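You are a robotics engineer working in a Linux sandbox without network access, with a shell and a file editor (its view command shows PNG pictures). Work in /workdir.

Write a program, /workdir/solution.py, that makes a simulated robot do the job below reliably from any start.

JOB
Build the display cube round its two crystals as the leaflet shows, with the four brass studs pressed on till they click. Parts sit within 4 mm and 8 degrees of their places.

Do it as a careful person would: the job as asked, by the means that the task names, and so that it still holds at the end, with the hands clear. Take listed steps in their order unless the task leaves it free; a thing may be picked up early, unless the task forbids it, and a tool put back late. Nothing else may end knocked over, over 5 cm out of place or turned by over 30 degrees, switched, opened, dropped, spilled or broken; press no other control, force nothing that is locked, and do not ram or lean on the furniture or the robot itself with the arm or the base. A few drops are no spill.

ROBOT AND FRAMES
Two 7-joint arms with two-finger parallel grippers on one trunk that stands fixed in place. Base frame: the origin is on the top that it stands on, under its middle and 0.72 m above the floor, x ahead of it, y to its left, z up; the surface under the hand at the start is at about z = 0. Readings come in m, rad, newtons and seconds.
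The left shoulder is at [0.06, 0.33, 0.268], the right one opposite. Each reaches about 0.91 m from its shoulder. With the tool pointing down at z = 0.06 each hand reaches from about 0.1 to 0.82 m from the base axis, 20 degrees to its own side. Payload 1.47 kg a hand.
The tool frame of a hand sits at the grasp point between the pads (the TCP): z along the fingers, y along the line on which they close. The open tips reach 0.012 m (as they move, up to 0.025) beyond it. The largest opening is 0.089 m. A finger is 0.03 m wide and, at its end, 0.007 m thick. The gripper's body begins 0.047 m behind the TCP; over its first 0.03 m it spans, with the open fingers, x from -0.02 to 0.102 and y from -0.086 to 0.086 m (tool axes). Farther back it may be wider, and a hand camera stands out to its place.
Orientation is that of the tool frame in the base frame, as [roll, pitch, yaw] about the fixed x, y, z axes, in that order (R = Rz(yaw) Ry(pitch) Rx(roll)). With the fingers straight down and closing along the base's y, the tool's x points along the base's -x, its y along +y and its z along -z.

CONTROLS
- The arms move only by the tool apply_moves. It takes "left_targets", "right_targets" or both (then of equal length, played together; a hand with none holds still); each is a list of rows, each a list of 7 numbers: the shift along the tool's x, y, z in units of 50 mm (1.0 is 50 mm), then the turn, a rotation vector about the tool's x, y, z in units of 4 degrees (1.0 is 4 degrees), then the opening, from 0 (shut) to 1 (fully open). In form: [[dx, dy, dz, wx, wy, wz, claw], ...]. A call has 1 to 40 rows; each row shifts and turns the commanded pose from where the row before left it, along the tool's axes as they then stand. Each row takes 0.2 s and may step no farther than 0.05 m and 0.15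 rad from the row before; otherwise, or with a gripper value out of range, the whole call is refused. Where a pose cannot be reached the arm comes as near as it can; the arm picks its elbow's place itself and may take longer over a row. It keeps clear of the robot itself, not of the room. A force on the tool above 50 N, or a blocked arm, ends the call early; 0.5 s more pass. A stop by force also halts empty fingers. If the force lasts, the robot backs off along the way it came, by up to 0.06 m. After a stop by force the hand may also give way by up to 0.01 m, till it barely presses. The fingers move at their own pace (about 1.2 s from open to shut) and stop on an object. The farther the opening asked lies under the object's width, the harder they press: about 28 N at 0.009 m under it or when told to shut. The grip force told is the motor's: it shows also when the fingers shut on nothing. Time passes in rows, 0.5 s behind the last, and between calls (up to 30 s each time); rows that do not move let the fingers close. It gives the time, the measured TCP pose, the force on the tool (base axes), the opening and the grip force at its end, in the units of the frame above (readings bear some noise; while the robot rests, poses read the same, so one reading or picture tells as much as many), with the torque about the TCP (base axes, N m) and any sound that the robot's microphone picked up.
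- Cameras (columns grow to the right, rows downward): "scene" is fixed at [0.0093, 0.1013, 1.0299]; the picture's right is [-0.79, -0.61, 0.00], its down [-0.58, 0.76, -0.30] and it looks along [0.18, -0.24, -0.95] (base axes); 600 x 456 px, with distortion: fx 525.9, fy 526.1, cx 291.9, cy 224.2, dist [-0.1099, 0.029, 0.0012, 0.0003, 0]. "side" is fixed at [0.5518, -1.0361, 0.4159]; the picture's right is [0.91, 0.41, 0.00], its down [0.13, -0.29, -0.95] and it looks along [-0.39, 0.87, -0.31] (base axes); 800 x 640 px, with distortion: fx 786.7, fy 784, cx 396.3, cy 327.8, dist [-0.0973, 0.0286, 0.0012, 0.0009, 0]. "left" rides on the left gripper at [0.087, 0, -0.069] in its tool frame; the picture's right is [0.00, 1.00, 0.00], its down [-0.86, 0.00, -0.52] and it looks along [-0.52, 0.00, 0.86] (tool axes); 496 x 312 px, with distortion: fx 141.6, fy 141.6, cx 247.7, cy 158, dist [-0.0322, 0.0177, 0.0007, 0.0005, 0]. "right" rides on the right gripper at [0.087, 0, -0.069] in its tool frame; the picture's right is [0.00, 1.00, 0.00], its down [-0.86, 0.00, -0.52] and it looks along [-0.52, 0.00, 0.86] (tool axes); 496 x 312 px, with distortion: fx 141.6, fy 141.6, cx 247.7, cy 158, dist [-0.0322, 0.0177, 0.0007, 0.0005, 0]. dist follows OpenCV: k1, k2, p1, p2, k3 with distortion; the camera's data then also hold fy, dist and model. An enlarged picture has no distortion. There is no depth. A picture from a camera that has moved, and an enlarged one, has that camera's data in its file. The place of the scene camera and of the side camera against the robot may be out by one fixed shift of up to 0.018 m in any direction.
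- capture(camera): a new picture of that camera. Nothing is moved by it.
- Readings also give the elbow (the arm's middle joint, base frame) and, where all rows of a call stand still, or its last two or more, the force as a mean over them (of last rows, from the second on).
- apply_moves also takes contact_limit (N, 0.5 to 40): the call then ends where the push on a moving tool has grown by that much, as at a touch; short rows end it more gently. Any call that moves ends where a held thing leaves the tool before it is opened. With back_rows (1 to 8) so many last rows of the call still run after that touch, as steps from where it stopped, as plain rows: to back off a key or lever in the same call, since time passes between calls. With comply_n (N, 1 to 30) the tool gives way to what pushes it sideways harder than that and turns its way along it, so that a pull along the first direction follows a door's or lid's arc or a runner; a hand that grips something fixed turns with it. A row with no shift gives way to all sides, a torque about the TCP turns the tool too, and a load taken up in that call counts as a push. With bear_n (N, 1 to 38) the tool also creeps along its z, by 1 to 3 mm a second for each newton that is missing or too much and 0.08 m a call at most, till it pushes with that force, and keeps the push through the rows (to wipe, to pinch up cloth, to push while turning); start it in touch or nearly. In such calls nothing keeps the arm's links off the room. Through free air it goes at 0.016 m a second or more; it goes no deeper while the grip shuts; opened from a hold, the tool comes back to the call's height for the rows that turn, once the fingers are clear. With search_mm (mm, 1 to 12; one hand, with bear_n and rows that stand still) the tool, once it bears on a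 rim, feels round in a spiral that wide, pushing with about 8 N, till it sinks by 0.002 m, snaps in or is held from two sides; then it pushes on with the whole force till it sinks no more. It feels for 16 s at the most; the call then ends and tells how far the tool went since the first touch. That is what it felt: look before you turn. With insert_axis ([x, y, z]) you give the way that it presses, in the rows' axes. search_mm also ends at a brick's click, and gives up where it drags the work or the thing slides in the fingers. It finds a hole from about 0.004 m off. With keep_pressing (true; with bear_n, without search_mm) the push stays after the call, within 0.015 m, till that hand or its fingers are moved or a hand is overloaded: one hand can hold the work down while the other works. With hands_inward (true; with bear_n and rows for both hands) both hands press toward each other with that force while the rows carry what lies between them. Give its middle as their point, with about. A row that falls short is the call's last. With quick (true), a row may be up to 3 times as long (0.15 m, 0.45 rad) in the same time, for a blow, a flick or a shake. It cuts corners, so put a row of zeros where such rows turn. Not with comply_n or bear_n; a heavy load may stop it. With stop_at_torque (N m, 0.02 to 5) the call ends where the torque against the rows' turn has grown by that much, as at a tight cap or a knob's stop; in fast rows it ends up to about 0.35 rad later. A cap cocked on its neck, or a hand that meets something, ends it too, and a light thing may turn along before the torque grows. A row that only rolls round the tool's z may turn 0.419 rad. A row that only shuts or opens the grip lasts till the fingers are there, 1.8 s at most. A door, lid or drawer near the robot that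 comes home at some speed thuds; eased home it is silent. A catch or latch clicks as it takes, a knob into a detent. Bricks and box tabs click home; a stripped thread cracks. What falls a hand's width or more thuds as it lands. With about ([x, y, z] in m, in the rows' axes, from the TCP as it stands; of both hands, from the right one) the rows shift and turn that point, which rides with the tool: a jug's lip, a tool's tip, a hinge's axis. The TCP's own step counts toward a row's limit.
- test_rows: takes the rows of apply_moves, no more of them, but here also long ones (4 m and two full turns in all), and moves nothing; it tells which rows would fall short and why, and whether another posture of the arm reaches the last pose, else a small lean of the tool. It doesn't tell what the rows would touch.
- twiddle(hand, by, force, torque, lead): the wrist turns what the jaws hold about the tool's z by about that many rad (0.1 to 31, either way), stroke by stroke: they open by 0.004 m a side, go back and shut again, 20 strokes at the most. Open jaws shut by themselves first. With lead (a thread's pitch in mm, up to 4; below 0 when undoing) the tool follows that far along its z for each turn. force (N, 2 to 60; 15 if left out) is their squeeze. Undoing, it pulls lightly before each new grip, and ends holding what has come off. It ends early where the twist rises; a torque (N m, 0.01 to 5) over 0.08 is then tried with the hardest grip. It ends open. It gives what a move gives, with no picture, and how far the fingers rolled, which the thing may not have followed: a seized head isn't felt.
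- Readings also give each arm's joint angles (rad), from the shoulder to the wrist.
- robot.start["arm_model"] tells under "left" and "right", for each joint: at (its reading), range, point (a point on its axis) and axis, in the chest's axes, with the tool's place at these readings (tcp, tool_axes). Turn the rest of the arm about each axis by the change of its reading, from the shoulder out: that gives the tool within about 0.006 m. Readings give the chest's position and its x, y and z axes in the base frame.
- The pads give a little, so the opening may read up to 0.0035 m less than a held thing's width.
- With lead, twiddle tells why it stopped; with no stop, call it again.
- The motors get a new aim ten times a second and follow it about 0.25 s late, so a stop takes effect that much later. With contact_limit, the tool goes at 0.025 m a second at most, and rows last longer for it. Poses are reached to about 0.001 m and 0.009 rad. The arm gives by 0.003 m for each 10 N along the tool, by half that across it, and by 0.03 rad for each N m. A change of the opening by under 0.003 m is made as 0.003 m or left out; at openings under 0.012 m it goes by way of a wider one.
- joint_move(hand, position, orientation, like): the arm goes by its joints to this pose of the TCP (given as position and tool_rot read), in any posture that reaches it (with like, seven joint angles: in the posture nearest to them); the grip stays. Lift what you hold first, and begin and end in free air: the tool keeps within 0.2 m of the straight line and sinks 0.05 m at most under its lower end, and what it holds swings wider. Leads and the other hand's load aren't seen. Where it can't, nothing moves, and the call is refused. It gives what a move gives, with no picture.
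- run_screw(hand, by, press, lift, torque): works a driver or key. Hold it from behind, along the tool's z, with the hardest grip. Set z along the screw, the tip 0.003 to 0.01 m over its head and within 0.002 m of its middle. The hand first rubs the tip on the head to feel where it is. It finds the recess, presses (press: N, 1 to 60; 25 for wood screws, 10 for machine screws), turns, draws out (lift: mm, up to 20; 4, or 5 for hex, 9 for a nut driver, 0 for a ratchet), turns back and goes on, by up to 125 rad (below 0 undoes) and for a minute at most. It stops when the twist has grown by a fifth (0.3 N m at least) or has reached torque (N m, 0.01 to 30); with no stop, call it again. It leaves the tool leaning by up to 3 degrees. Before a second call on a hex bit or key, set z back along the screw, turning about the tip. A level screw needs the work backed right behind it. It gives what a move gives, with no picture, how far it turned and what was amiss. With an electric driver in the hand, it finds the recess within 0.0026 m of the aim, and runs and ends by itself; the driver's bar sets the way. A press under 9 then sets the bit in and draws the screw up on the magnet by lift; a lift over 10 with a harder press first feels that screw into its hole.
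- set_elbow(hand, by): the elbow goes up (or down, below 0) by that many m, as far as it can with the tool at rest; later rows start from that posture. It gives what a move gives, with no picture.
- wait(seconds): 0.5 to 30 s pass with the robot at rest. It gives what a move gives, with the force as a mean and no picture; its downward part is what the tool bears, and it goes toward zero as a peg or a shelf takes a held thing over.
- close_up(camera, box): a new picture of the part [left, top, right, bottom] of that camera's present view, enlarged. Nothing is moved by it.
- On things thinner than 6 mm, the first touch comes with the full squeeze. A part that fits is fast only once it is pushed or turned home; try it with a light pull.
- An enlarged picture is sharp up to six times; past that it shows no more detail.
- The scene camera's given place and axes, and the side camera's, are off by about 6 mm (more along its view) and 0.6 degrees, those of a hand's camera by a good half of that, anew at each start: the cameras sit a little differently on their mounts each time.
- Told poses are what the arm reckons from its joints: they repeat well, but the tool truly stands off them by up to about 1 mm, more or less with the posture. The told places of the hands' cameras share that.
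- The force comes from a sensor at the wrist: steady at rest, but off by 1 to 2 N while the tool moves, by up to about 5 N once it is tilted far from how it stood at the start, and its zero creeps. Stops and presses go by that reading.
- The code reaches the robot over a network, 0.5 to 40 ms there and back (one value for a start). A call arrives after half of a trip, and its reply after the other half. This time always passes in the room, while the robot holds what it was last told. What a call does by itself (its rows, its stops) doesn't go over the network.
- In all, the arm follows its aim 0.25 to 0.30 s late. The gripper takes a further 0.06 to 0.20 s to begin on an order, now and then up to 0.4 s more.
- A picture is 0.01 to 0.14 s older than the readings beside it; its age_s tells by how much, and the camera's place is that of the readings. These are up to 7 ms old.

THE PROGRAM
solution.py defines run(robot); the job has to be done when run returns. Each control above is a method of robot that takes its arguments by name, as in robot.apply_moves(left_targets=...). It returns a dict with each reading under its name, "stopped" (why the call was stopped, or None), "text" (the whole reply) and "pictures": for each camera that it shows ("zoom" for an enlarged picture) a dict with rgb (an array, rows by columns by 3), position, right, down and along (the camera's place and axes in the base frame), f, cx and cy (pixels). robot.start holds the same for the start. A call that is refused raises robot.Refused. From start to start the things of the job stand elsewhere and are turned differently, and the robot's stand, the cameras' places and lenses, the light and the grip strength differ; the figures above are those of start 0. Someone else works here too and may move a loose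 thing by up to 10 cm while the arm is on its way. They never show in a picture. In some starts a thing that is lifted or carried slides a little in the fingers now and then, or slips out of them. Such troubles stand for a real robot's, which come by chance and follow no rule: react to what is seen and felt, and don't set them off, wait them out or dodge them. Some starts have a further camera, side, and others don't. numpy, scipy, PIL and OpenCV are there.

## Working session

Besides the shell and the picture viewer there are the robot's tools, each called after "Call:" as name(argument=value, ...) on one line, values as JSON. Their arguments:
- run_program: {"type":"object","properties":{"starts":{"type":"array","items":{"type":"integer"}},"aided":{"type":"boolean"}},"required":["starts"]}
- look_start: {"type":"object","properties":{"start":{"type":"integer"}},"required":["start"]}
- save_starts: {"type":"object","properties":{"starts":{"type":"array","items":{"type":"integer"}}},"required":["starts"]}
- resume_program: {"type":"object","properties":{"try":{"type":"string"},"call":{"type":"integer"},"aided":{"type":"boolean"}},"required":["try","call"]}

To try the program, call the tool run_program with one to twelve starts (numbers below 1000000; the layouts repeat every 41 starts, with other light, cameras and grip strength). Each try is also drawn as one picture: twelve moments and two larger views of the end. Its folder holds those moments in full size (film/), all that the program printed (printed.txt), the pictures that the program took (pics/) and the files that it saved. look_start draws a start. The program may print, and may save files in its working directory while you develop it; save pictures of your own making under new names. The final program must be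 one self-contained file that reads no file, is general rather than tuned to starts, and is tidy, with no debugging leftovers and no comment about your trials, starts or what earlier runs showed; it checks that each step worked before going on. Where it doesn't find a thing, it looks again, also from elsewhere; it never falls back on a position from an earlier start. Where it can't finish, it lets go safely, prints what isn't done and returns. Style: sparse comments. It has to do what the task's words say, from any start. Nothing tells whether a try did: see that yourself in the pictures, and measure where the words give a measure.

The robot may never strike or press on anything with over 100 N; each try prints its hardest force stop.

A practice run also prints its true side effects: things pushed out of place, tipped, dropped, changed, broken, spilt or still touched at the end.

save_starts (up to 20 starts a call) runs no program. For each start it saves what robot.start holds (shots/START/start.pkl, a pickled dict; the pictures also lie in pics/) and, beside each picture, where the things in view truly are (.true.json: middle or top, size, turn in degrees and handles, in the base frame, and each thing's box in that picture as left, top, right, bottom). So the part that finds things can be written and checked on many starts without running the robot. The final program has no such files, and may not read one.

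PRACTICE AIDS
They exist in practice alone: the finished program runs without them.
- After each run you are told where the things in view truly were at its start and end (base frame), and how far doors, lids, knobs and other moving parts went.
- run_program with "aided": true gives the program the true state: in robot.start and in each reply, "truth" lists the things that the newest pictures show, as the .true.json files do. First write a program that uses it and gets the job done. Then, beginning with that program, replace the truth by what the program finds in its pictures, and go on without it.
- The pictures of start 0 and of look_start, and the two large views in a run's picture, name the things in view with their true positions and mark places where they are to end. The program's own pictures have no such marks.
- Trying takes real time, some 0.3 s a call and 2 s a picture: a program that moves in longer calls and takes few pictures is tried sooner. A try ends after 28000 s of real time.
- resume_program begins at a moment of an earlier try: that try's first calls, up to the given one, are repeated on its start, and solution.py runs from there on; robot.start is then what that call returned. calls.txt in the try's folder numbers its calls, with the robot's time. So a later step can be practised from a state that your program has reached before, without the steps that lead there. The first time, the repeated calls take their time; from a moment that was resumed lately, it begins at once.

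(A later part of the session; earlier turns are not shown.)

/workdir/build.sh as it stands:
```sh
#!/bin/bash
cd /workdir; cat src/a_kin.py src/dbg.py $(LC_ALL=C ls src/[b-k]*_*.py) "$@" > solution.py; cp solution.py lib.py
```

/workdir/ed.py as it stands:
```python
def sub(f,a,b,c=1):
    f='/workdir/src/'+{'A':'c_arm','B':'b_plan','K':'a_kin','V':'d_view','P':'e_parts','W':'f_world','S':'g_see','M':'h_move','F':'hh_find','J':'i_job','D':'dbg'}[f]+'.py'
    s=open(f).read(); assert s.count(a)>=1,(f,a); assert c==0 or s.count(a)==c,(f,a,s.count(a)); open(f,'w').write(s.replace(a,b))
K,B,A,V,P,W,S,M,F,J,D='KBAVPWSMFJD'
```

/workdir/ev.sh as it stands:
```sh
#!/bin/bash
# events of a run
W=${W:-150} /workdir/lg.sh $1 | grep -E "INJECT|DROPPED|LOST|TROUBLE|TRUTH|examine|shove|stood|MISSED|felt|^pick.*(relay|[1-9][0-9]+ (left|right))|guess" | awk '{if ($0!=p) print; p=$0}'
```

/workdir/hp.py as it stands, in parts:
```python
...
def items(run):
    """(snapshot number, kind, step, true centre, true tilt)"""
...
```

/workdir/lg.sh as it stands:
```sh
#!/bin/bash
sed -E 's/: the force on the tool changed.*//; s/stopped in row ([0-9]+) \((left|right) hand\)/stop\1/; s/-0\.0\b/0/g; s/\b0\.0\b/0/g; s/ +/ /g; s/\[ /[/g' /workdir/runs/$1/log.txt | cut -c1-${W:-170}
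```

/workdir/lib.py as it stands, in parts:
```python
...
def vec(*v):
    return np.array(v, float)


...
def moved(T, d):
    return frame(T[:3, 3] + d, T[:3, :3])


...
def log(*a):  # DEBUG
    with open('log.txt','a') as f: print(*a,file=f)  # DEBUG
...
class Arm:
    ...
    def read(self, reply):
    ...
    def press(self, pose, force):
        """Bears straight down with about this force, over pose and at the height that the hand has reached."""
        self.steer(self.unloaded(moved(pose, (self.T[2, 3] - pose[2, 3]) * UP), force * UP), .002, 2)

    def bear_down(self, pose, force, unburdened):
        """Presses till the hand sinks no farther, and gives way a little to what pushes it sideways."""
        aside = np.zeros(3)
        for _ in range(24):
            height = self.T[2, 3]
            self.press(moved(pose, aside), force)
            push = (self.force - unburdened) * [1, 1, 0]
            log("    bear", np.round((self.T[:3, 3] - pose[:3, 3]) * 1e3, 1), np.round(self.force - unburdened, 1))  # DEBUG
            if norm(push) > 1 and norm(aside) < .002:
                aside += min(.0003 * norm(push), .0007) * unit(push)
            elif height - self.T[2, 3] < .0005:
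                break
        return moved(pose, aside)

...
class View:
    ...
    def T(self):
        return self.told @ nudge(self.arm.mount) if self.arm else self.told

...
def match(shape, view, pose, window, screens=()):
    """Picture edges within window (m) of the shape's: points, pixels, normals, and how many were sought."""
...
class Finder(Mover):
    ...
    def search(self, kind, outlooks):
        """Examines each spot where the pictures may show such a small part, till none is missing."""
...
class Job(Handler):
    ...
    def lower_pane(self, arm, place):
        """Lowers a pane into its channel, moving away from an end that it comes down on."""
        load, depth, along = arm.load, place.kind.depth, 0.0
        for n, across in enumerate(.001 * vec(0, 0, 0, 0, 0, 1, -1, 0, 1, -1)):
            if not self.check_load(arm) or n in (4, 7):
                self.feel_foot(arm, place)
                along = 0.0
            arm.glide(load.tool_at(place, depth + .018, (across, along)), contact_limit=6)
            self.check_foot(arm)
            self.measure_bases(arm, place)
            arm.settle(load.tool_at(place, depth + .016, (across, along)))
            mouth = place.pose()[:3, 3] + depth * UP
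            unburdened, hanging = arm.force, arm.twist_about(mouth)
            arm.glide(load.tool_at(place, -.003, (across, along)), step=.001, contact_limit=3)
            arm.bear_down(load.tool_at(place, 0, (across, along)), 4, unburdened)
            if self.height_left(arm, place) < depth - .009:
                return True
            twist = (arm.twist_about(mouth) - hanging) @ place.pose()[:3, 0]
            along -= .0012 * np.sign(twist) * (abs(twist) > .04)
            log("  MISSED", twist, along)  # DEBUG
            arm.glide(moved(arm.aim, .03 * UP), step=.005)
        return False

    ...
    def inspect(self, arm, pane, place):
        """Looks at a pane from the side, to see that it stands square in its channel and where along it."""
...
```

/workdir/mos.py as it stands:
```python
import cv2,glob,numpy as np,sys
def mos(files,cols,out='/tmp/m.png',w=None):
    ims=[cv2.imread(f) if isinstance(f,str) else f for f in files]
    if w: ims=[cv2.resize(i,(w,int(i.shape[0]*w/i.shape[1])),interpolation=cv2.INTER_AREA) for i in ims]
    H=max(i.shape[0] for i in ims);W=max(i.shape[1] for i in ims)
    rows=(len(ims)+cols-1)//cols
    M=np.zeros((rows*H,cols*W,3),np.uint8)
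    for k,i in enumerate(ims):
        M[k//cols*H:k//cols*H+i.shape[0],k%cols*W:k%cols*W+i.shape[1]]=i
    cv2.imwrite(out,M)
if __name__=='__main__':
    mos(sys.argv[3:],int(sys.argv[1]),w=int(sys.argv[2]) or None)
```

View /tmp/m.png

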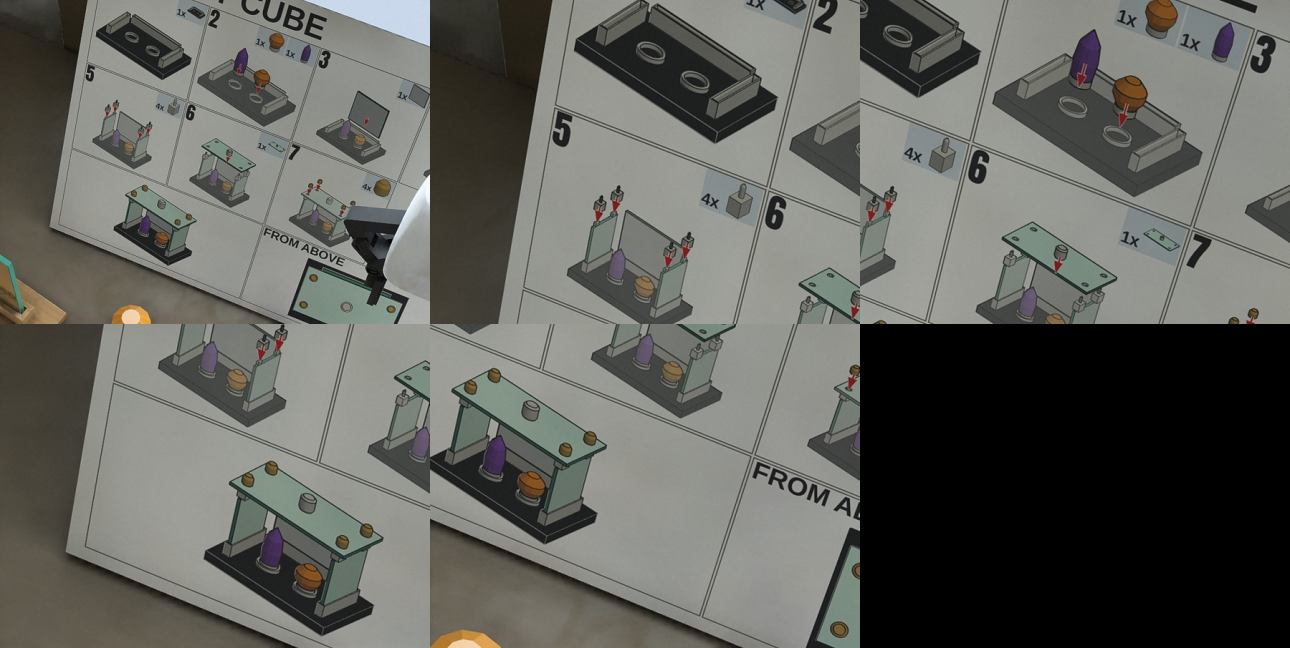

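```bash
cd /workdir && python - <<'E'
import glob,cv2
from mos import mos
fs=[]
for s in (123,124,125,126,128,129,130,131,132,133,135,127):
    f=sorted(glob.glob(f'runs/032_start{s}/s*inspect.jpg'))[0]; fs.append(f)
mos(fs,4,w=330)
E
```

```text
(no output)
```

View /tmp/m.png

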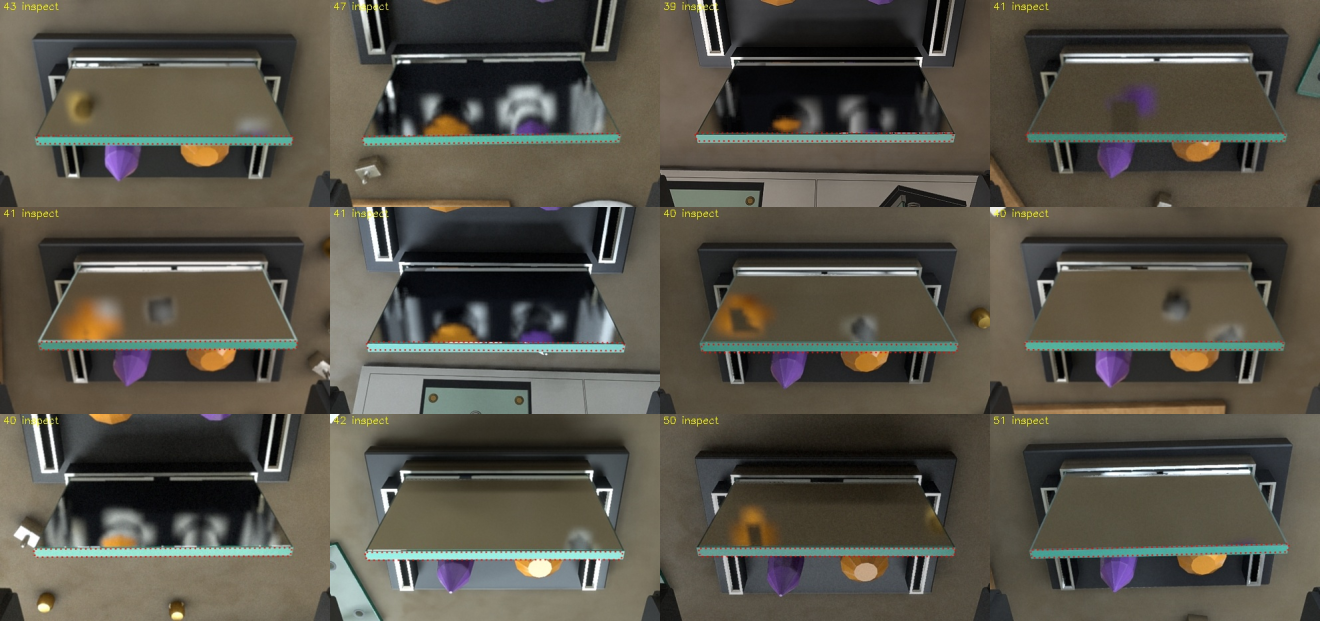

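```bash
cd /workdir && cat > ms.py <<'E'
import glob,re,sys,collections
cnt=collections.defaultdict(list)
for d in sorted(glob.glob('runs/0*_start*')):
    if int(d[5:8])<int(sys.argv[1]): continue
    try: L=open(d+'/log.txt').read().splitlines()
    except: continue
    cur=None;last=''
    def flush():
        if cur and cur[2]:
            cnt[cur[0]].append(len(cur[1]))
            if cur[1] and (len(sys.argv)<3 or re.search(sys.argv[2],cur[0])): print(d[5:],cur[0],cur[3],' '.join(cur[1]),'=>',last)
    for l in L:
        m=re.match(r'pick ([a-z ]+?) [-\d]+ (\w+ [-\d.]+)',l)
        if m: flush(); cur=[m[1],[],0,m[2][:11]]
        m=re.match(r'\s+at \[(\S+) (\S+) (\S+)',l)
        if m and cur: last='(%s %s %s)'%m.groups(); cur[2]=1
        if 'MISSED' in l: cur[1].append(last+(' t%.2f'%float(l.split()[1]) if len(l.split())>1 else ''))
    flush()
for k,v in cnt.items(): print(k,len(v),sorted(collections.Counter(v).items()))
E
python ms.py 27 | cut -c1-260
```

```text
027_start7 side pane left -0.65 (-0.1 -1.8 19.6) t-0.13 => (0.1 -1.5 -0.2)
028_start41 top pane right 0 (-0.4 0.1 12.6) => (0.4 -0.7 0.5)
029_start71 side pane left -0.25 (0.5 -0.1 21.9) t0.17 (-0.2 -0.7 21.7) t0.14 => (-0.4 -1.6 -0.3)
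030_start14 side pane left 0.5 (0.4 0.4 25.5) t0.05 => (0.3 3.4 6.3)
031_start109 clip right -0.2 (-2.6 -0.4 8.7) (-2.7 -0.6 8.8) (-2.0 -3.0 8.8) => (-0.7 2.3 -0.4)
031_start115 clip right 0 (-1.8 -0.4 8.6) (0.1 2.9 8.9) => (-0.3 2.8 -0.6)
031_start119 clip left 0.2 (0.4 -1.7 3.1) (-2.3 -1.7 3.0) (-0.1 -1.4 3.0) (-0.4 -1.1 3.0) (0.7 -1.3 2.9) (2.7 -1.7 2.9) (3.5 -0.5 2.8) (-0.2 -1.0 2.9) (0.2 -1.2 11.5) (2.4 -2.2 11.4) => (2.4 -2.2 11.4)
032_start127 mirror left 0 (-0.2 -0.1 17.8) t-0.06 (0.0 -2.0 26.2) t0.17 (0.1 0.6 22.9) t0.13 (0.0 0.6 16.7) t-0.24 (-0.1 0.1 17.4) t-0.12 (-0.7 0.6 17.3) t0.04 => (-0.2 0.1 -0.0)
032_start127 side pane left -0.25 (0.3 -0.2 19.2) t-0.03 (0.4 -0.1 19.2) t-0.05 (0.2 1.0 19.2) t0.04 (0.3 -0.4 19.2) t-0.06 (0.0 0.1 16.4) t0.03 (0.2 0.2 18.6) t-0.08 => (0.2 0.2 0.2)
032_start127 side pane left -0.25 (-0.5 -1.0 17.0) t0.01 (-0.1 -0.8 19.8) t0.02 (-0.4 -0.8 18.5) t-0.02 => (0.4 -0.9 0.2)
032_start130 side pane left 0.5 (-0.2 -0.1 16.7) t0.10 => (-0.0 0.2 -0.1)
032_start130 side pane left -0.25 (-0.0 0.5 22.1) t0.12 => (-1.9 2.2 0.1)
tall crystal 44 [(0, 44)]
squat crystal 43 [(0, 43)]
mirror 43 [(0, 42), (6, 1)]
side pane 85 [(0, 78), (1, 4), (2, 1), (3, 1), (6, 1)]
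clip 159 [(0, 156), (2, 1), (3, 1), (10, 1)]
top pane 38 [(0, 37), (1, 1)]
stud 152 [(0, 152)]
```

```bash
cd /workdir && cat > /tmp/e1.py <<'E'
from ed import *
sub(J,"vec(0, 0, 0, 0, 0, 1, -1, 0, 1, -1)","vec(0, 0, -1, 1, 0, -1, 1, 0, -1, 1)")
sub(A,'''        for _ in range(24):
            height = self.T[2, 3]
            self.press(moved(pose, aside), force)
            push = (self.force - unburdened) * [1, 1, 0]
''','''        for _ in range(32):
            height = self.T[2, 3]
            self.press(moved(pose, aside), force)
            push, borne = (self.force - unburdened) * [1, 1, 0], (self.force - unburdened)[2]
''')
sub(A,'''            elif height - self.T[2, 3] < .0005:
''','''            elif height - self.T[2, 3] < .0005 and borne > force / 2:
''')
E
PYTHONPATH=. python /tmp/e1.py && ./build.sh && python -c "import solution"
```

```text
(no output)
```

Call:
run_program(starts=[134,136,137,138,139,140,141,142,143,144,145,147])

```text
start 134: the program ran to its end; ended at 1072 s after 728 calls; force stops 0; side effects: none; picture: runs/033_start134/film.png
truly, at the start (base frame, m): cube plinth middle [0.316, 0.22, 0.02], turned -95.0 degrees; tall crystal middle [0.376, 0.062, 0.035], turned -18.0 degrees; squat crystal middle [0.536, 0.454, 0.022], turned -94.0 degrees; mirror pane middle [0.421, 0.496, 0.066], turned -92.0 degrees; side pane middle [0.273, 0.542, 0.065], turned -92.0 degrees; side pane middle [0.269, 0.462, 0.065], turned -92.0 degrees; chrome clip middle [0.074, 0.124, 0.015], turned -86.0 degrees; chrome clip middle [0.138, 0.202, 0.015], turned 155.0 degrees; chrome clip middle [0.46, 0.08, 0.015], turned -118.0 degrees; chrome clip middle [0.185, 0.06, 0.015], turned 94.0 degrees; top pane middle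 [0.376, -0.08, 0.014], turned -79.0 degrees; brass stud middle [0.151, 0.144, 0.008], turned 69.0 degrees; brass stud middle [0.194, 0.253, 0.008], turned -132.0 degrees; brass stud middle [0.0, 0.097, 0.008], turned 178.0 degrees; brass stud middle [0.061, -0.08, 0.008], turned -100.0 degrees; pane holder middle [0.321, 0.5, 0.014], turned -92.0 degrees
truly, at the end (base frame, m): cube plinth middle [0.316, 0.22, 0.02], turned -95.0 degrees; tall crystal middle [0.311, 0.251, 0.053], turned -52.0 degrees; squat crystal middle [0.305, 0.19, 0.04], turned 153.0 degrees; mirror pane middle [0.372, 0.215, 0.074], turned -95.0 degrees; side pane middle [0.309, 0.142, 0.073], turned 85.0 degrees; side pane middle [0.322, 0.297, 0.073], turned -95.0 degrees; chrome clip middle [0.341, 0.139, 0.133], turned -94.0 degrees; chrome clip middle [0.278, 0.145, 0.133], turned -94.0 degrees; chrome clip middle [0.354, 0.295, 0.133], turned 85.0 degrees; chrome clip middle [0.29, 0.3, 0.133], turned 85.0 degrees; top pane middle [0.315, 0.221, 0.148], turned -95.0 degrees; brass stud middle [0.29, 0.3, 0.147], turned 66.0 degrees; brass stud middle [0.278, 0.145, 0.147], turned 71.0 degrees; brass stud middle [0.354, 0.295, 0.147], turned 83.0 degrees; brass stud middle [0.341, 0.139, 0.147], turned -76.0 degrees; short branch middle [0.232, -0.652, 0.037], turned -90.0 degrees
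the cube is built

start 136: the program ran to its end; ended at 734 s after 518 calls; force stops 0; side effects: none; picture: runs/033_start136/film.png
truly, at the start (base frame, m): cube plinth middle [0.35, 0.112, 0.02], turned -138.0 degrees; tall crystal middle [0.526, 0.183, 0.035], turned -49.0 degrees; squat crystal middle [0.427, 0.027, 0.022], turned -172.0 degrees; mirror pane middle [0.545, 0.309, 0.066], turned -133.0 degrees; side pane middle [0.462, 0.441, 0.065], turned -133.0 degrees; side pane middle [0.408, 0.382, 0.065], turned -133.0 degrees; chrome clip middle [0.162, -0.08, 0.015], turned -95.0 degrees; chrome clip middle [0.206, -0.028, 0.015], turned 147.0 degrees; chrome clip middle [0.111, 0.11, 0.015], turned 175.0 degrees; chrome clip middle [0.179, 0.157, 0.015], turned -148.0 degrees; top pane middle [0.247, -0.132, 0.014], turned -136.0 degrees; brass stud middle [0.117, -0.062, 0.008], turned 65.0 degrees; brass stud middle [0.316, 0.241, 0.008], turned 4.0 degrees; brass stud middle [0.117, -0.173, 0.008], turned -56.0 degrees; brass stud middle [0.037, -0.085, 0.008], turned 12.0 degrees; display cube leaflet middle [0.563, -0.068, 0.133], turned -135.0 degrees
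truly, at the end (base frame, m): cube plinth middle [0.35, 0.112, 0.02], turned -138.0 degrees; tall crystal middle [0.368, 0.139, 0.053], turned 23.0 degrees; squat crystal middle [0.321, 0.097, 0.04], turned 109.0 degrees; mirror pane middle [0.388, 0.071, 0.074], turned -138.0 degrees; side pane middle [0.293, 0.059, 0.073], turned 42.0 degrees; side pane middle [0.408, 0.165, 0.073], turned -138.0 degrees; chrome clip middle [0.314, 0.036, 0.133], turned -138.0 degrees; chrome clip middle [0.429, 0.141, 0.133], turned -138.0 degrees; chrome clip middle [0.272, 0.083, 0.133], turned -138.0 degrees; chrome clip middle [0.386, 0.189, 0.133], turned -138.0 degrees; top pane middle [0.35, 0.113, 0.148], turned -137.0 degrees; brass stud middle [0.429, 0.141, 0.147], turned 107.0 degrees; brass stud middle [0.386, 0.189, 0.147], turned -13.0 degrees; brass stud middle [0.314, 0.036, 0.147], turned -135.0 degrees; brass stud middle [0.272, 0.083, 0.147], turned -6.0 degrees
the cube is built

start 137: the program ran to its end; ended at 743 s after 530 calls; force stops 0; side effects: none; picture: runs/033_start137/film.png
truly, at the start (base frame, m): cube plinth middle [0.286, 0.078, 0.02], turned -89.0 degrees; tall crystal middle [0.369, -0.192, 0.035], turned 77.0 degrees; squat crystal middle [0.424, 0.147, 0.022], turned 124.0 degrees; mirror pane middle [0.391, 0.331, 0.066], turned -100.0 degrees; side pane middle [0.25, 0.396, 0.065], turned -100.0 degrees; side pane middle [0.237, 0.317, 0.065], turned -100.0 degrees; chrome clip middle [0.218, -0.291, 0.015], turned -65.0 degrees; chrome clip middle [0.195, -0.132, 0.015], turned 158.0 degrees; chrome clip middle [-0.005, -0.106, 0.015], turned 111.0 degrees; chrome clip middle [0.26, -0.212, 0.015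], turned 66.0 degrees; top pane middle [0.423, -0.347, 0.014], turned -176.0 degrees; brass stud middle [0.19, -0.063, 0.008], turned -116.0 degrees; brass stud middle [0.187, 0.04, 0.008], turned 129.0 degrees; brass stud middle [0.394, -0.007, 0.008], turned -56.0 degrees; brass stud middle [0.14, -0.106, 0.008], turned 127.0 degrees; display cube leaflet middle [0.59, 0.015, 0.133], turned -90.0 degrees
truly, at the end (base frame, m): cube plinth middle [0.286, 0.078, 0.02], turned -89.0 degrees; tall crystal middle [0.278, 0.109, 0.053], turned 78.0 degrees; squat crystal middle [0.278, 0.047, 0.04], turned 99.0 degrees; mirror pane middle [0.342, 0.079, 0.074], turned -89.0 degrees; side pane middle [0.287, 0.0, 0.073], turned 91.0 degrees; side pane middle [0.286, 0.156, 0.073], turned -89.0 degrees; chrome clip middle [0.254, 0.0, 0.133], turned -89.0 degrees; chrome clip middle [0.254, 0.156, 0.133], turned 91.0 degrees; chrome clip middle [0.318, 0.0, 0.133], turned -89.0 degrees; chrome clip middle [0.318, 0.157, 0.133], turned 91.0 degrees; top pane middle [0.285, 0.078, 0.148], turned -90.0 degrees; brass stud middle [0.318, 0.157, 0.147], turned -84.0 degrees; brass stud middle [0.254, 0.0, 0.147], turned 40.0 degrees; brass stud middle [0.254, 0.156, 0.147], turned -24.0 degrees; brass stud middle [0.318, 0.0, 0.147], turned 157.0 degrees; short branch middle [0.232, -0.718, 0.037], turned 90.0 degrees
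the cube is built

start 138: the program ran to its end; ended at 1041 s after 718 calls; force stops 0; side effects: none; picture: runs/033_start138/film.png
truly, at the start (base frame, m): cube plinth middle [0.308, 0.39, 0.02], turned -99.0 degrees; tall crystal middle [0.429, 0.31, 0.035], turned 86.0 degrees; squat crystal middle [0.436, 0.505, 0.022], turned -89.0 degrees; mirror pane middle [0.302, 0.63, 0.066], turned -95.0 degrees; side pane middle [0.156, 0.682, 0.065], turned -95.0 degrees; side pane middle [0.149, 0.602, 0.065], turned -95.0 degrees; chrome clip middle [0.198, 0.398, 0.015], turned 140.0 degrees; chrome clip middle [0.1, 0.226, 0.015], turned 135.0 degrees; chrome clip middle [0.124, 0.479, 0.015], turned -60.0 degrees; chrome clip middle [0.246, 0.049, 0.015], turned -83.0 degrees; top pane middle [0.396, 0.159, 0.014], turned -92.0 degrees; brass stud middle [0.144, 0.273, 0.008], turned 87.0 degrees; brass stud middle [0.234, 0.255, 0.008], turned -76.0 degrees; brass stud middle [0.286, 0.158, 0.008], turned -15.0 degrees; brass stud middle [0.269, 0.118, 0.008], turned 19.0 degrees; pane holder middle [0.202, 0.638, 0.014], turned -95.0 degrees
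truly, at the end (base frame, m): cube plinth middle [0.308, 0.39, 0.02], turned -99.0 degrees; tall crystal middle [0.304, 0.421, 0.053], turned -103.0 degrees; squat crystal middle [0.296, 0.361, 0.04], turned 142.0 degrees; mirror pane middle [0.363, 0.381, 0.074], turned -99.0 degrees; side pane middle [0.295, 0.313, 0.073], turned 81.0 degrees; side pane middle [0.32, 0.467, 0.073], turned -99.0 degrees; chrome clip middle [0.351, 0.462, 0.133], turned 81.0 degrees; chrome clip middle [0.326, 0.308, 0.133], turned -100.0 degrees; chrome clip middle [0.264, 0.318, 0.133], turned -99.0 degrees; chrome clip middle [0.288, 0.472, 0.133], turned -100.0 degrees; top pane middle [0.307, 0.39, 0.148], turned 81.0 degrees; brass stud middle [0.264, 0.318, 0.147], turned 105.0 degrees; brass stud middle [0.326, 0.308, 0.147], turned -26.0 degrees; brass stud middle [0.288, 0.472, 0.147], turned 63.0 degrees; brass stud middle [0.351, 0.462, 0.147], turned 70.0 degrees; pane holder middle [0.202, 0.637, 0.014], turned -95.0 degrees
the cube is built

start 139: the program ran to its end; ended at 891 s after 678 calls; force stops 0; side effects: none; picture: runs/033_start139/film.png
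truly, at the start (base frame, m): cube plinth middle [0.302, 0.052, 0.02], turned -89.0 degrees; tall crystal middle [0.312, 0.229, 0.035], turned -99.0 degrees; squat crystal middle [0.123, 0.117, 0.022], turned -157.0 degrees; mirror pane middle [0.411, 0.414, 0.066], turned -78.0 degrees; side pane middle [0.256, 0.423, 0.065], turned -78.0 degrees; side pane middle [0.272, 0.345, 0.065], turned -78.0 degrees; chrome clip middle [0.228, 0.231, 0.015], turned 179.0 degrees; chrome clip middle [0.423, -0.025, 0.015], turned -143.0 degrees; chrome clip middle [0.174, -0.1, 0.015], turned 159.0 degrees; chrome clip middle [0.239, -0.181, 0.015], turned -55.0 degrees; top pane middle [0.492, -0.199, 0.014], turned -6.0 degrees; brass stud middle [0.446, -0.071, 0.008], turned 75.0 degrees; brass stud middle [0.166, -0.245, 0.008], turned 39.0 degrees; brass stud middle [0.185, 0.113, 0.008], turned -35.0 degrees; brass stud middle [0.136, 0.018, 0.008], turned 71.0 degrees; display cube leaflet middle [0.596, 0.1, 0.133], turned -90.0 degrees
truly, at the end (base frame, m): cube plinth middle [0.302, 0.052, 0.02], turned -89.0 degrees; tall crystal middle [0.294, 0.083, 0.053], turned -135.0 degrees; squat crystal middle [0.295, 0.02, 0.04], turned 115.0 degrees; mirror pane middle [0.358, 0.053, 0.074], turned -89.0 degrees; side pane middle [0.304, -0.025, 0.073], turned 91.0 degrees; side pane middle [0.301, 0.13, 0.073], turned -89.0 degrees; chrome clip middle [0.269, 0.129, 0.133], turned -89.0 degrees; chrome clip middle [0.333, 0.13, 0.133], turned -89.0 degrees; chrome clip middle [0.335, -0.024, 0.133], turned -89.0 degrees; chrome clip middle [0.271, -0.025, 0.133], turned -89.0 degrees; top pane middle [0.302, 0.053, 0.148], turned -89.0 degrees; brass stud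 middle [0.335, -0.023, 0.147], turned 77.0 degrees; brass stud middle [0.271, -0.025, 0.147], turned 73.0 degrees; brass stud middle [0.269, 0.129, 0.147], turned -36.0 degrees; brass stud middle [0.333, 0.13, 0.147], turned 43.0 degrees; short branch middle [0.232, -0.668, 0.037], turned 90.0 degrees
the cube is built

start 140: the program ran to its end; ended at 845 s after 611 calls; force stops 0; side effects: none; picture: runs/033_start140/film.png
truly, at the start (base frame, m): cube plinth middle [0.312, 0.0, 0.02], turned -90.0 degrees; tall crystal middle [0.177, -0.018, 0.035], turned 166.0 degrees; squat crystal middle [0.429, -0.005, 0.022], turned -116.0 degrees; mirror pane middle [0.384, 0.237, 0.066], turned -87.0 degrees; side pane middle [0.233, 0.269, 0.065], turned -87.0 degrees; side pane middle [0.237, 0.189, 0.065], turned -87.0 degrees; chrome clip middle [0.306, -0.265, 0.015], turned -40.0 degrees; chrome clip middle [0.174, -0.105, 0.015], turned 33.0 degrees; chrome clip middle [0.32, -0.205, 0.015], turned 65.0 degrees; chrome clip middle [0.203, -0.262, 0.015], turned 130.0 degrees; top pane middle [0.492, -0.292, 0.014], turned 75.0 degrees; brass stud middle [0.16, 0.069, 0.008], turned 135.0 degrees; brass stud middle [0.126, -0.094, 0.008], turned -72.0 degrees; brass stud middle [0.088, -0.26, 0.008], turned 86.0 degrees; brass stud middle [0.339, -0.155, 0.008], turned -74.0 degrees; display cube leaflet middle [0.588, 0.045, 0.133], turned -91.0 degrees
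truly, at the end (base frame, m): cube plinth middle [0.312, 0.0, 0.02], turned -90.0 degrees; tall crystal middle [0.304, 0.03, 0.053], turned 135.0 degrees; squat crystal middle [0.303, -0.031, 0.04], turned -27.0 degrees; mirror pane middle [0.368, 0.0, 0.074], turned -90.0 degrees; side pane middle [0.312, -0.078, 0.073], turned 90.0 degrees; side pane middle [0.312, 0.078, 0.073], turned -90.0 degrees; chrome clip middle [0.344, -0.078, 0.133], turned -90.0 degrees; chrome clip middle [0.28, 0.078, 0.133], turned 90.0 degrees; chrome clip middle [0.343, 0.078, 0.133], turned 90.0 degrees; chrome clip middle [0.28, -0.078, 0.133], turned 90.0 degrees; top pane middle [0.312, 0.001, 0.148], turned 90.0 degrees; brass stud middle [0.28, 0.078, 0.147], turned 134.0 degrees; brass stud middle [0.28, -0.078, 0.147], turned -43.0 degrees; brass stud middle [0.344, -0.078, 0.147], turned -54.0 degrees; brass stud middle [0.343, 0.078, 0.147], turned -106.0 degrees; short branch middle [0.232, -0.768, 0.037], turned 90.0 degrees
the cube is built

start 141: the program ran to its end; ended at 969 s after 666 calls; force stops 0; side effects: none; picture: runs/033_start141/film.png
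truly, at the start (base frame, m): cube plinth middle [0.342, 0.414, 0.02], turned -91.0 degrees; tall crystal middle [0.211, 0.442, 0.035], turned -106.0 degrees; squat crystal middle [0.449, 0.419, 0.022], turned 101.0 degrees; mirror pane middle [0.314, 0.649, 0.066], turned -104.0 degrees; side pane middle [0.179, 0.725, 0.065], turned -104.0 degrees; side pane middle [0.159, 0.648, 0.065], turned -104.0 degrees; chrome clip middle [0.29, 0.28, 0.015], turned -179.0 degrees; chrome clip middle [0.036, 0.188, 0.015], turned -51.0 degrees; chrome clip middle [0.152, 0.009, 0.015], turned -45.0 degrees; chrome clip middle [0.39, 0.199, 0.015], turned -175.0 degrees; top pane middle [0.39, 0.035, 0.014], turned -78.0 degrees; brass stud middle [0.1, 0.445, 0.008], turned 63.0 degrees; brass stud middle [0.187, 0.311, 0.008], turned 79.0 degrees; brass stud middle [0.419, 0.264, 0.008], turned 94.0 degrees; brass stud middle [0.274, 0.201, 0.008], turned -41.0 degrees; pane holder middle [0.218, 0.674, 0.014], turned -104.0 degrees
truly, at the end (base frame, m): cube plinth middle [0.342, 0.414, 0.02], turned -91.0 degrees; tall crystal middle [0.334, 0.446, 0.053], turned -76.0 degrees; squat crystal middle [0.332, 0.383, 0.04], turned -18.0 degrees; mirror pane middle [0.397, 0.413, 0.074], turned -91.0 degrees; side pane middle [0.34, 0.336, 0.073], turned 89.0 degrees; side pane middle [0.343, 0.493, 0.073], turned -91.0 degrees; chrome clip middle [0.372, 0.336, 0.133], turned -91.0 degrees; chrome clip middle [0.308, 0.337, 0.133], turned -91.0 degrees; chrome clip middle [0.375, 0.492, 0.133], turned 89.0 degrees; chrome clip middle [0.311, 0.494, 0.133], turned -91.0 degrees; top pane middle [0.341, 0.414, 0.148], turned -91.0 degrees; brass stud middle [0.308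, 0.337, 0.147], turned 23.0 degrees; brass stud middle [0.372, 0.336, 0.147], turned -136.0 degrees; brass stud middle [0.311, 0.494, 0.147], turned 123.0 degrees; brass stud middle [0.375, 0.492, 0.147], turned 76.0 degrees; medium trunk piece middle [0.222, -0.805, 0.039], turned -90.0 degrees
the cube is built

start 142: the program ran to its end; ended at 771 s after 546 calls; force stops 0; side effects: none; picture: runs/033_start142/film.png
truly, at the start (base frame, m): cube plinth middle [0.192, -0.04, 0.02], turned 116.0 degrees; tall crystal middle [0.378, -0.011, 0.035], turned 139.0 degrees; squat crystal middle [0.387, -0.095, 0.022], turned -110.0 degrees; mirror pane middle [0.357, 0.26, 0.066], turned -95.0 degrees; side pane middle [0.212, 0.314, 0.065], turned -95.0 degrees; side pane middle [0.204, 0.234, 0.065], turned -95.0 degrees; chrome clip middle [0.123, -0.221, 0.015], turned -62.0 degrees; chrome clip middle [0.262, -0.287, 0.015], turned 66.0 degrees; chrome clip middle [0.188, -0.212, 0.015], turned -85.0 degrees; chrome clip middle [0.467, -0.192, 0.015], turned -158.0 degrees; top pane middle [0.382, -0.253, 0.014], turned -85.0 degrees; brass stud middle [0.362, -0.439, 0.008], turned -179.0 degrees; brass stud middle [0.347, 0.135, 0.008], turned -148.0 degrees; brass stud middle [0.3, -0.383, 0.008], turned 25.0 degrees; brass stud middle [0.261, -0.201, 0.008], turned 175.0 degrees; display cube leaflet middle [0.596, 0.0, 0.133], turned -90.0 degrees
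truly, at the end (base frame, m): cube plinth middle [0.192, -0.04, 0.02], turned 116.0 degrees; tall crystal middle [0.213, -0.064, 0.053], turned 135.0 degrees; squat crystal middle [0.186, -0.01, 0.04], turned -113.0 degrees; mirror pane middle [0.142, -0.065, 0.074], turned -64.0 degrees; side pane middle [0.227, -0.111, 0.073], turned -64.0 degrees; side pane middle [0.158, 0.029, 0.073], turned -64.0 degrees; chrome clip middle [0.186, 0.044, 0.133], turned -63.0 degrees; chrome clip middle [0.198, -0.125, 0.133], turned 116.0 degrees; chrome clip middle [0.128, 0.015, 0.133], turned 116.0 degrees; chrome clip middle [0.255, -0.097, 0.133], turned 116.0 degrees; top pane middle [0.192, -0.041, 0.148], turned -63.0 degrees; brass stud middle [0.186, 0.044, 0.147], turned -92.0 degrees; brass stud middle [0.255, -0.097, 0.147], turned 179.0 degrees; brass stud middle [0.128, 0.015, 0.147], turned -102.0 degrees; brass stud middle [0.198, -0.125, 0.147], turned 170.0 degrees; short branch middle [0.232, -0.768, 0.037], turned 90.0 degrees
the cube is built

start 143: the program ran to its end; ended at 904 s after 605 calls; force stops 0; side effects: none; picture: runs/033_start143/film.png
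truly, at the start (base frame, m): cube plinth middle [0.334, -0.09, 0.02], turned -93.0 degrees; tall crystal middle [0.223, -0.116, 0.035], turned 14.0 degrees; squat crystal middle [0.448, -0.16, 0.022], turned -132.0 degrees; mirror pane middle [0.317, 0.163, 0.066], turned -90.0 degrees; side pane middle [0.166, 0.203, 0.065], turned -90.0 degrees; side pane middle [0.167, 0.123, 0.065], turned -90.0 degrees; chrome clip middle [0.178, -0.261, 0.015], turned -37.0 degrees; chrome clip middle [0.219, -0.433, 0.015], turned -74.0 degrees; chrome clip middle [0.201, -0.325, 0.015], turned -46.0 degrees; chrome clip middle [0.504, -0.42, 0.015], turned -60.0 degrees; top pane middle [0.346, -0.316, 0.014], turned 17.0 degrees; brass stud middle [0.162, -0.41, 0.008], turned 16.0 degrees; brass stud middle [0.186, -0.37, 0.008], turned -78.0 degrees; brass stud middle [0.182, -0.084, 0.008], turned -90.0 degrees; brass stud middle [0.361, -0.505, 0.008], turned -67.0 degrees; short branch middle [0.232, -0.868, 0.037], turned 90.0 degrees
truly, at the end (base frame, m): cube plinth middle [0.334, -0.09, 0.02], turned -93.0 degrees; tall crystal middle [0.327, -0.058, 0.053], turned 102.0 degrees; squat crystal middle [0.325, -0.12, 0.04], turned -45.0 degrees; mirror pane middle [0.39, -0.092, 0.074], turned -93.0 degrees; side pane middle [0.33, -0.168, 0.073], turned -93.0 degrees; side pane middle [0.338, -0.012, 0.073], turned -93.0 degrees; chrome clip middle [0.37, -0.014, 0.133], turned -92.0 degrees; chrome clip middle [0.362, -0.17, 0.133], turned 87.0 degrees; chrome clip middle [0.299, -0.166, 0.133], turned -93.0 degrees; chrome clip middle [0.306, -0.01, 0.133], turned 87.0 degrees; top pane middle [0.335, -0.09, 0.148], turned 87.0 degrees; brass stud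 middle [0.362, -0.17, 0.147], turned -17.0 degrees; brass stud middle [0.299, -0.166, 0.147], turned -110.0 degrees; brass stud middle [0.306, -0.01, 0.147], turned -63.0 degrees; brass stud middle [0.37, -0.014, 0.147], turned 21.0 degrees
the cube is built

start 144: the program ran to its end; ended at 1099 s after 811 calls; force stops 0; side effects: none; picture: runs/033_start144/film.png
truly, at the start (base frame, m): cube plinth middle [0.223, -0.131, 0.02], turned -19.0 degrees; tall crystal middle [0.449, -0.195, 0.035], turned 57.0 degrees; squat crystal middle [0.393, -0.105, 0.022], turned 22.0 degrees; mirror pane middle [0.403, 0.163, 0.066], turned -80.0 degrees; side pane middle [0.248, 0.175, 0.065], turned -80.0 degrees; side pane middle [0.262, 0.096, 0.065], turned -80.0 degrees; chrome clip middle [0.292, -0.283, 0.015], turned -32.0 degrees; chrome clip middle [0.394, -0.157, 0.015], turned 39.0 degrees; chrome clip middle [0.119, -0.505, 0.015], turned 159.0 degrees; chrome clip middle [0.272, -0.405, 0.015], turned 130.0 degrees; top pane middle [0.377, -0.34, 0.014], turned -90.0 degrees; brass stud middle [0.455, -0.063, 0.008], turned 169.0 degrees; brass stud middle [0.156, -0.259, 0.008], turned 58.0 degrees; brass stud middle [0.531, -0.386, 0.008], turned 47.0 degrees; brass stud middle [0.12, -0.394, 0.008], turned 103.0 degrees; display cube leaflet middle [0.596, -0.1, 0.133], turned -90.0 degrees
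truly, at the end (base frame, m): cube plinth middle [0.223, -0.131, 0.02], turned -19.0 degrees; tall crystal middle [0.192, -0.129, 0.053], turned 37.0 degrees; squat crystal middle [0.251, -0.149, 0.04], turned 63.0 degrees; mirror pane middle [0.241, -0.078, 0.074], turned 161.0 degrees; side pane middle [0.297, -0.156, 0.073], turned -19.0 degrees; side pane middle [0.15, -0.106, 0.073], turned -19.0 degrees; chrome clip middle [0.14, -0.136, 0.133], turned -19.0 degrees; chrome clip middle [0.16, -0.075, 0.133], turned -19.0 degrees; chrome clip middle [0.308, -0.126, 0.133], turned -18.0 degrees; chrome clip middle [0.287, -0.186, 0.133], turned -18.0 degrees; top pane middle [0.224, -0.132, 0.148], turned -19.0 degrees; brass stud middle [0.14, -0.136, 0.147], turned 62.0 degrees; brass stud middle [0.287, -0.186, 0.147], turned 161.0 degrees; brass stud middle [0.16, -0.075, 0.147], turned 118.0 degrees; brass stud middle [0.308, -0.126, 0.147], turned 101.0 degrees
the cube is built

start 145: the program ran to its end; ended at 831 s after 569 calls; force stops 0; side effects: none; picture: runs/033_start145/film.png
truly, at the start (base frame, m): cube plinth middle [0.243, 0.021, 0.02], turned 35.0 degrees; tall crystal middle [0.413, -0.048, 0.035], turned -99.0 degrees; squat crystal middle [0.439, 0.125, 0.022], turned -178.0 degrees; mirror pane middle [0.432, 0.292, 0.066], turned -85.0 degrees; side pane middle [0.279, 0.32, 0.065], turned -85.0 degrees; side pane middle [0.286, 0.24, 0.065], turned -85.0 degrees; chrome clip middle [0.44, 0.049, 0.015], turned 27.0 degrees; chrome clip middle [0.392, 0.068, 0.015], turned -30.0 degrees; chrome clip middle [0.239, -0.357, 0.015], turned 97.0 degrees; chrome clip middle [0.183, -0.336, 0.015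], turned 116.0 degrees; top pane middle [0.452, -0.329, 0.014], turned 168.0 degrees; brass stud middle [0.423, -0.229, 0.008], turned 107.0 degrees; brass stud middle [0.247, -0.216, 0.008], turned -30.0 degrees; brass stud middle [0.15, -0.131, 0.008], turned 7.0 degrees; brass stud middle [0.329, -0.147, 0.008], turned 81.0 degrees; display cube leaflet middle [0.596, 0.0, 0.133], turned -90.0 degrees
truly, at the end (base frame, m): cube plinth middle [0.243, 0.021, 0.02], turned 35.0 degrees; tall crystal middle [0.223, -0.003, 0.053], turned 26.0 degrees; squat crystal middle [0.273, 0.032, 0.04], turned 157.0 degrees; mirror pane middle [0.211, 0.067, 0.074], turned -145.0 degrees; side pane middle [0.307, 0.066, 0.073], turned 35.0 degrees; side pane middle [0.179, -0.024, 0.073], turned -145.0 degrees; chrome clip middle [0.198, -0.051, 0.133], turned 35.0 degrees; chrome clip middle [0.161, 0.002, 0.133], turned 35.0 degrees; chrome clip middle [0.325, 0.04, 0.133], turned 35.0 degrees; chrome clip middle [0.288, 0.092, 0.133], turned 36.0 degrees; top pane middle [0.244, 0.021, 0.148], turned -144.0 degrees; brass stud middle [0.325, 0.04, 0.147], turned 110.0 degrees; brass stud middle [0.198, -0.051, 0.147], turned -45.0 degrees; brass stud middle [0.288, 0.092, 0.147], turned 51.0 degrees; brass stud middle [0.161, 0.002, 0.147], turned 107.0 degrees; short branch middle [0.232, -0.768, 0.037], turned 90.0 degrees
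the cube is built

start 147: the program ran to its end; ended at 831 s after 554 calls; force stops 0; side effects: none; picture: runs/033_start147/film.png
truly, at the start (base frame, m): cube plinth middle [0.22, 0.204, 0.02], turned 87.0 degrees; tall crystal middle [0.35, 0.244, 0.035], turned -25.0 degrees; squat crystal middle [0.377, 0.317, 0.022], turned -59.0 degrees; mirror pane middle [0.353, 0.494, 0.066], turned -87.0 degrees; side pane middle [0.201, 0.527, 0.065], turned -87.0 degrees; side pane middle [0.205, 0.447, 0.065], turned -87.0 degrees; chrome clip middle [0.239, 0.028, 0.015], turned 63.0 degrees; chrome clip middle [0.374, -0.207, 0.015], turned -36.0 degrees; chrome clip middle [0.292, -0.079, 0.015], turned -119.0 degrees; chrome clip middle [0.114, 0.119, 0.015], turned 110.0 degrees; top pane middle [0.378, 0.001, 0.014], turned -88.0 degrees; brass stud middle [0.447, 0.279, 0.008], turned -16.0 degrees; brass stud middle [0.146, 0.024, 0.008], turned 156.0 degrees; brass stud middle [0.208, -0.033, 0.008], turned 39.0 degrees; brass stud middle [0.524, -0.032, 0.008], turned -75.0 degrees; display cube leaflet middle [0.58, 0.259, 0.133], turned -87.0 degrees
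truly, at the end (base frame, m): cube plinth middle [0.22, 0.204, 0.02], turned 87.0 degrees; tall crystal middle [0.226, 0.174, 0.053], turned 32.0 degrees; squat crystal middle [0.229, 0.234, 0.04], turned -32.0 degrees; mirror pane middle [0.164, 0.208, 0.074], turned 87.0 degrees; side pane middle [0.224, 0.282, 0.073], turned -93.0 degrees; side pane middle [0.216, 0.126, 0.073], turned -93.0 degrees; chrome clip middle [0.184, 0.128, 0.133], turned 87.0 degrees; chrome clip middle [0.192, 0.284, 0.133], turned -93.0 degrees; chrome clip middle [0.248, 0.124, 0.133], turned -93.0 degrees; chrome clip middle [0.256, 0.281, 0.133], turned -93.0 degrees; top pane middle [0.22, 0.204, 0.148], turned -93.0 degrees; brass stud middle [0.192, 0.284, 0.147], turned 65.0 degrees; brass stud middle [0.184, 0.128, 0.147], turned -174.0 degrees; brass stud middle [0.248, 0.124, 0.147], turned 38.0 degrees; brass stud middle [0.256, 0.281, 0.147], turned -78.0 degrees; short branch middle [0.232, -0.652, 0.037], turned -90.0 degrees
the cube is built
```

```bash
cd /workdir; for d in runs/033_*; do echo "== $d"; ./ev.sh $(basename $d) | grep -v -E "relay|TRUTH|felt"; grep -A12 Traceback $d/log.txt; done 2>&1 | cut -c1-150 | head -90
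```

```text
== runs/033_start134
LOST the squat crystal is not where it was
 examine squat crystal [(0, 0), (73, 0.01), (90, 0.01), (131, 0.01), (180, 0.01)] [517.1 439.5 0 | 0 0 -84.3] 
 guess 0.33 0 [607.9 462.6 0 | 0 0 0] 
 examine squat crystal [(0, 0.41), (73, 0.08), (90, 0.08), (131, 0.07), (180, 0.05)] [607.6 462.4 0 | 0 0 0] 
LOST the squat crystal is not where it was
 examine squat crystal [(0, 0.39), (73, 0.11), (90, 0.08), (131, 0.07), (180, 0.06)] [607.8 462.6 0 | 0 0 0] 
TROUBLE the right arm finds no way
== runs/033_start136
== runs/033_start137
== runs/033_start138
LOST the left arm finds no way
 MISSED 0.2649117030148342 -0.0012
LOST the clip is not where it was
 examine clip [(0, 0.87), (90, 0.3), (90, 0.31)] [100.1 225.4 0 | 0 0 134.1] 
== runs/033_start139
 MISSED
TROUBLE the top pane doesn't go in
LOST the top pane is not where it was
== runs/033_start140
== runs/033_start141
 DROPPED squat crystal [444.4 419.5 99.6 | -179.9 -11.5 0] stop6: the held thing left the tool; the commanded pose is now the measured one
LOST the squat crystal is not where it was
 examine squat crystal [(0, 0.66), (73, 0.14), (90, 0.12), (131, 0.1), (180, 0.11)] [438.1 412.2 0 | 0 0 0] 
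TROUBLE the left arm finds no way
TROUBLE the left arm finds no way
== runs/033_start142
== runs/033_start143
== runs/033_start144
 DROPPED clip [271.9 -405.7 83.1 | -179.8 28.8 -50.1] stop5: the held thing left the tool; the commanded pose is now the measured one
LOST the clip is not where it was
 examine clip [(0, 0.37), (90, 0.49), (90, 0.17)] [261.0 -392.1 0 | 0 0 -49.4] 
 stood [-0.5 -0.1 -0.5 | -0.1 -0.1 0] [3.3 -0.1 -1.2] stop16
LOST the clip is not where it was
 examine clip [(0, 0.36), (90, 0.49), (90, 0.22)] [333.4 -533.3 0 | 0 0 -0.1] 
 stood [-0.7 -0.1 0.3 | -0.1 -0.1 -0.1] [3.5 -0.5 -1. ] stop17
LOST the clip is not where it was
 examine clip [(0, 0.68), (90, 0.23), (90, 0.19)] [346.1 -533.4 0 | 0 0 0.2] 
 MISSED
TROUBLE the top pane doesn't go in
 DROPPED stud [448.6 -326.1 135.4 | -138.1 -43.9 61.0] stopped (right hand): the held thing left the tool; the commanded pose is now the measured one
LOST the stud is not where it was
 examine stud [(0, 0), (49, 0.01), (90, 0.01), (118, 0), (180, 0)] [438.4 -307.5 0 | 0 0 -80.7] 
 guess 0.38 90 [435.6 -289.0 0 | 0 0 -5.9] 
 examine stud [(0, 0.26), (49, 0.47), (90, 0.6), (118, 0.26), (180, 0.17)] [434.7 -287.3 0 | 0 0 80.0] 
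 DROPPED stud [397.8 -261.2 125.0 | 165.3 -21.9 -89.3] stopped (right hand): the held thing left the tool; the commanded pose is now the measured one
LOST the stud is not where it was
 examine stud [(0, 0), (49, 0), (90, 0), (118, 0), (180, 0)] [391.8 -252.0 0 | 0 0 0] 
 guess 0.5 0 [372.4 -154.6 0 | 0 0 0] 
 examine stud [(0, 0.77), (49, 0.25), (90, 0.28), (118, 0.23), (180, 0.24)] [372.4 -154.3 0 | 0 0 0] 
== runs/033_start145
TROUBLE the right arm finds no way
== runs/033_start147
```

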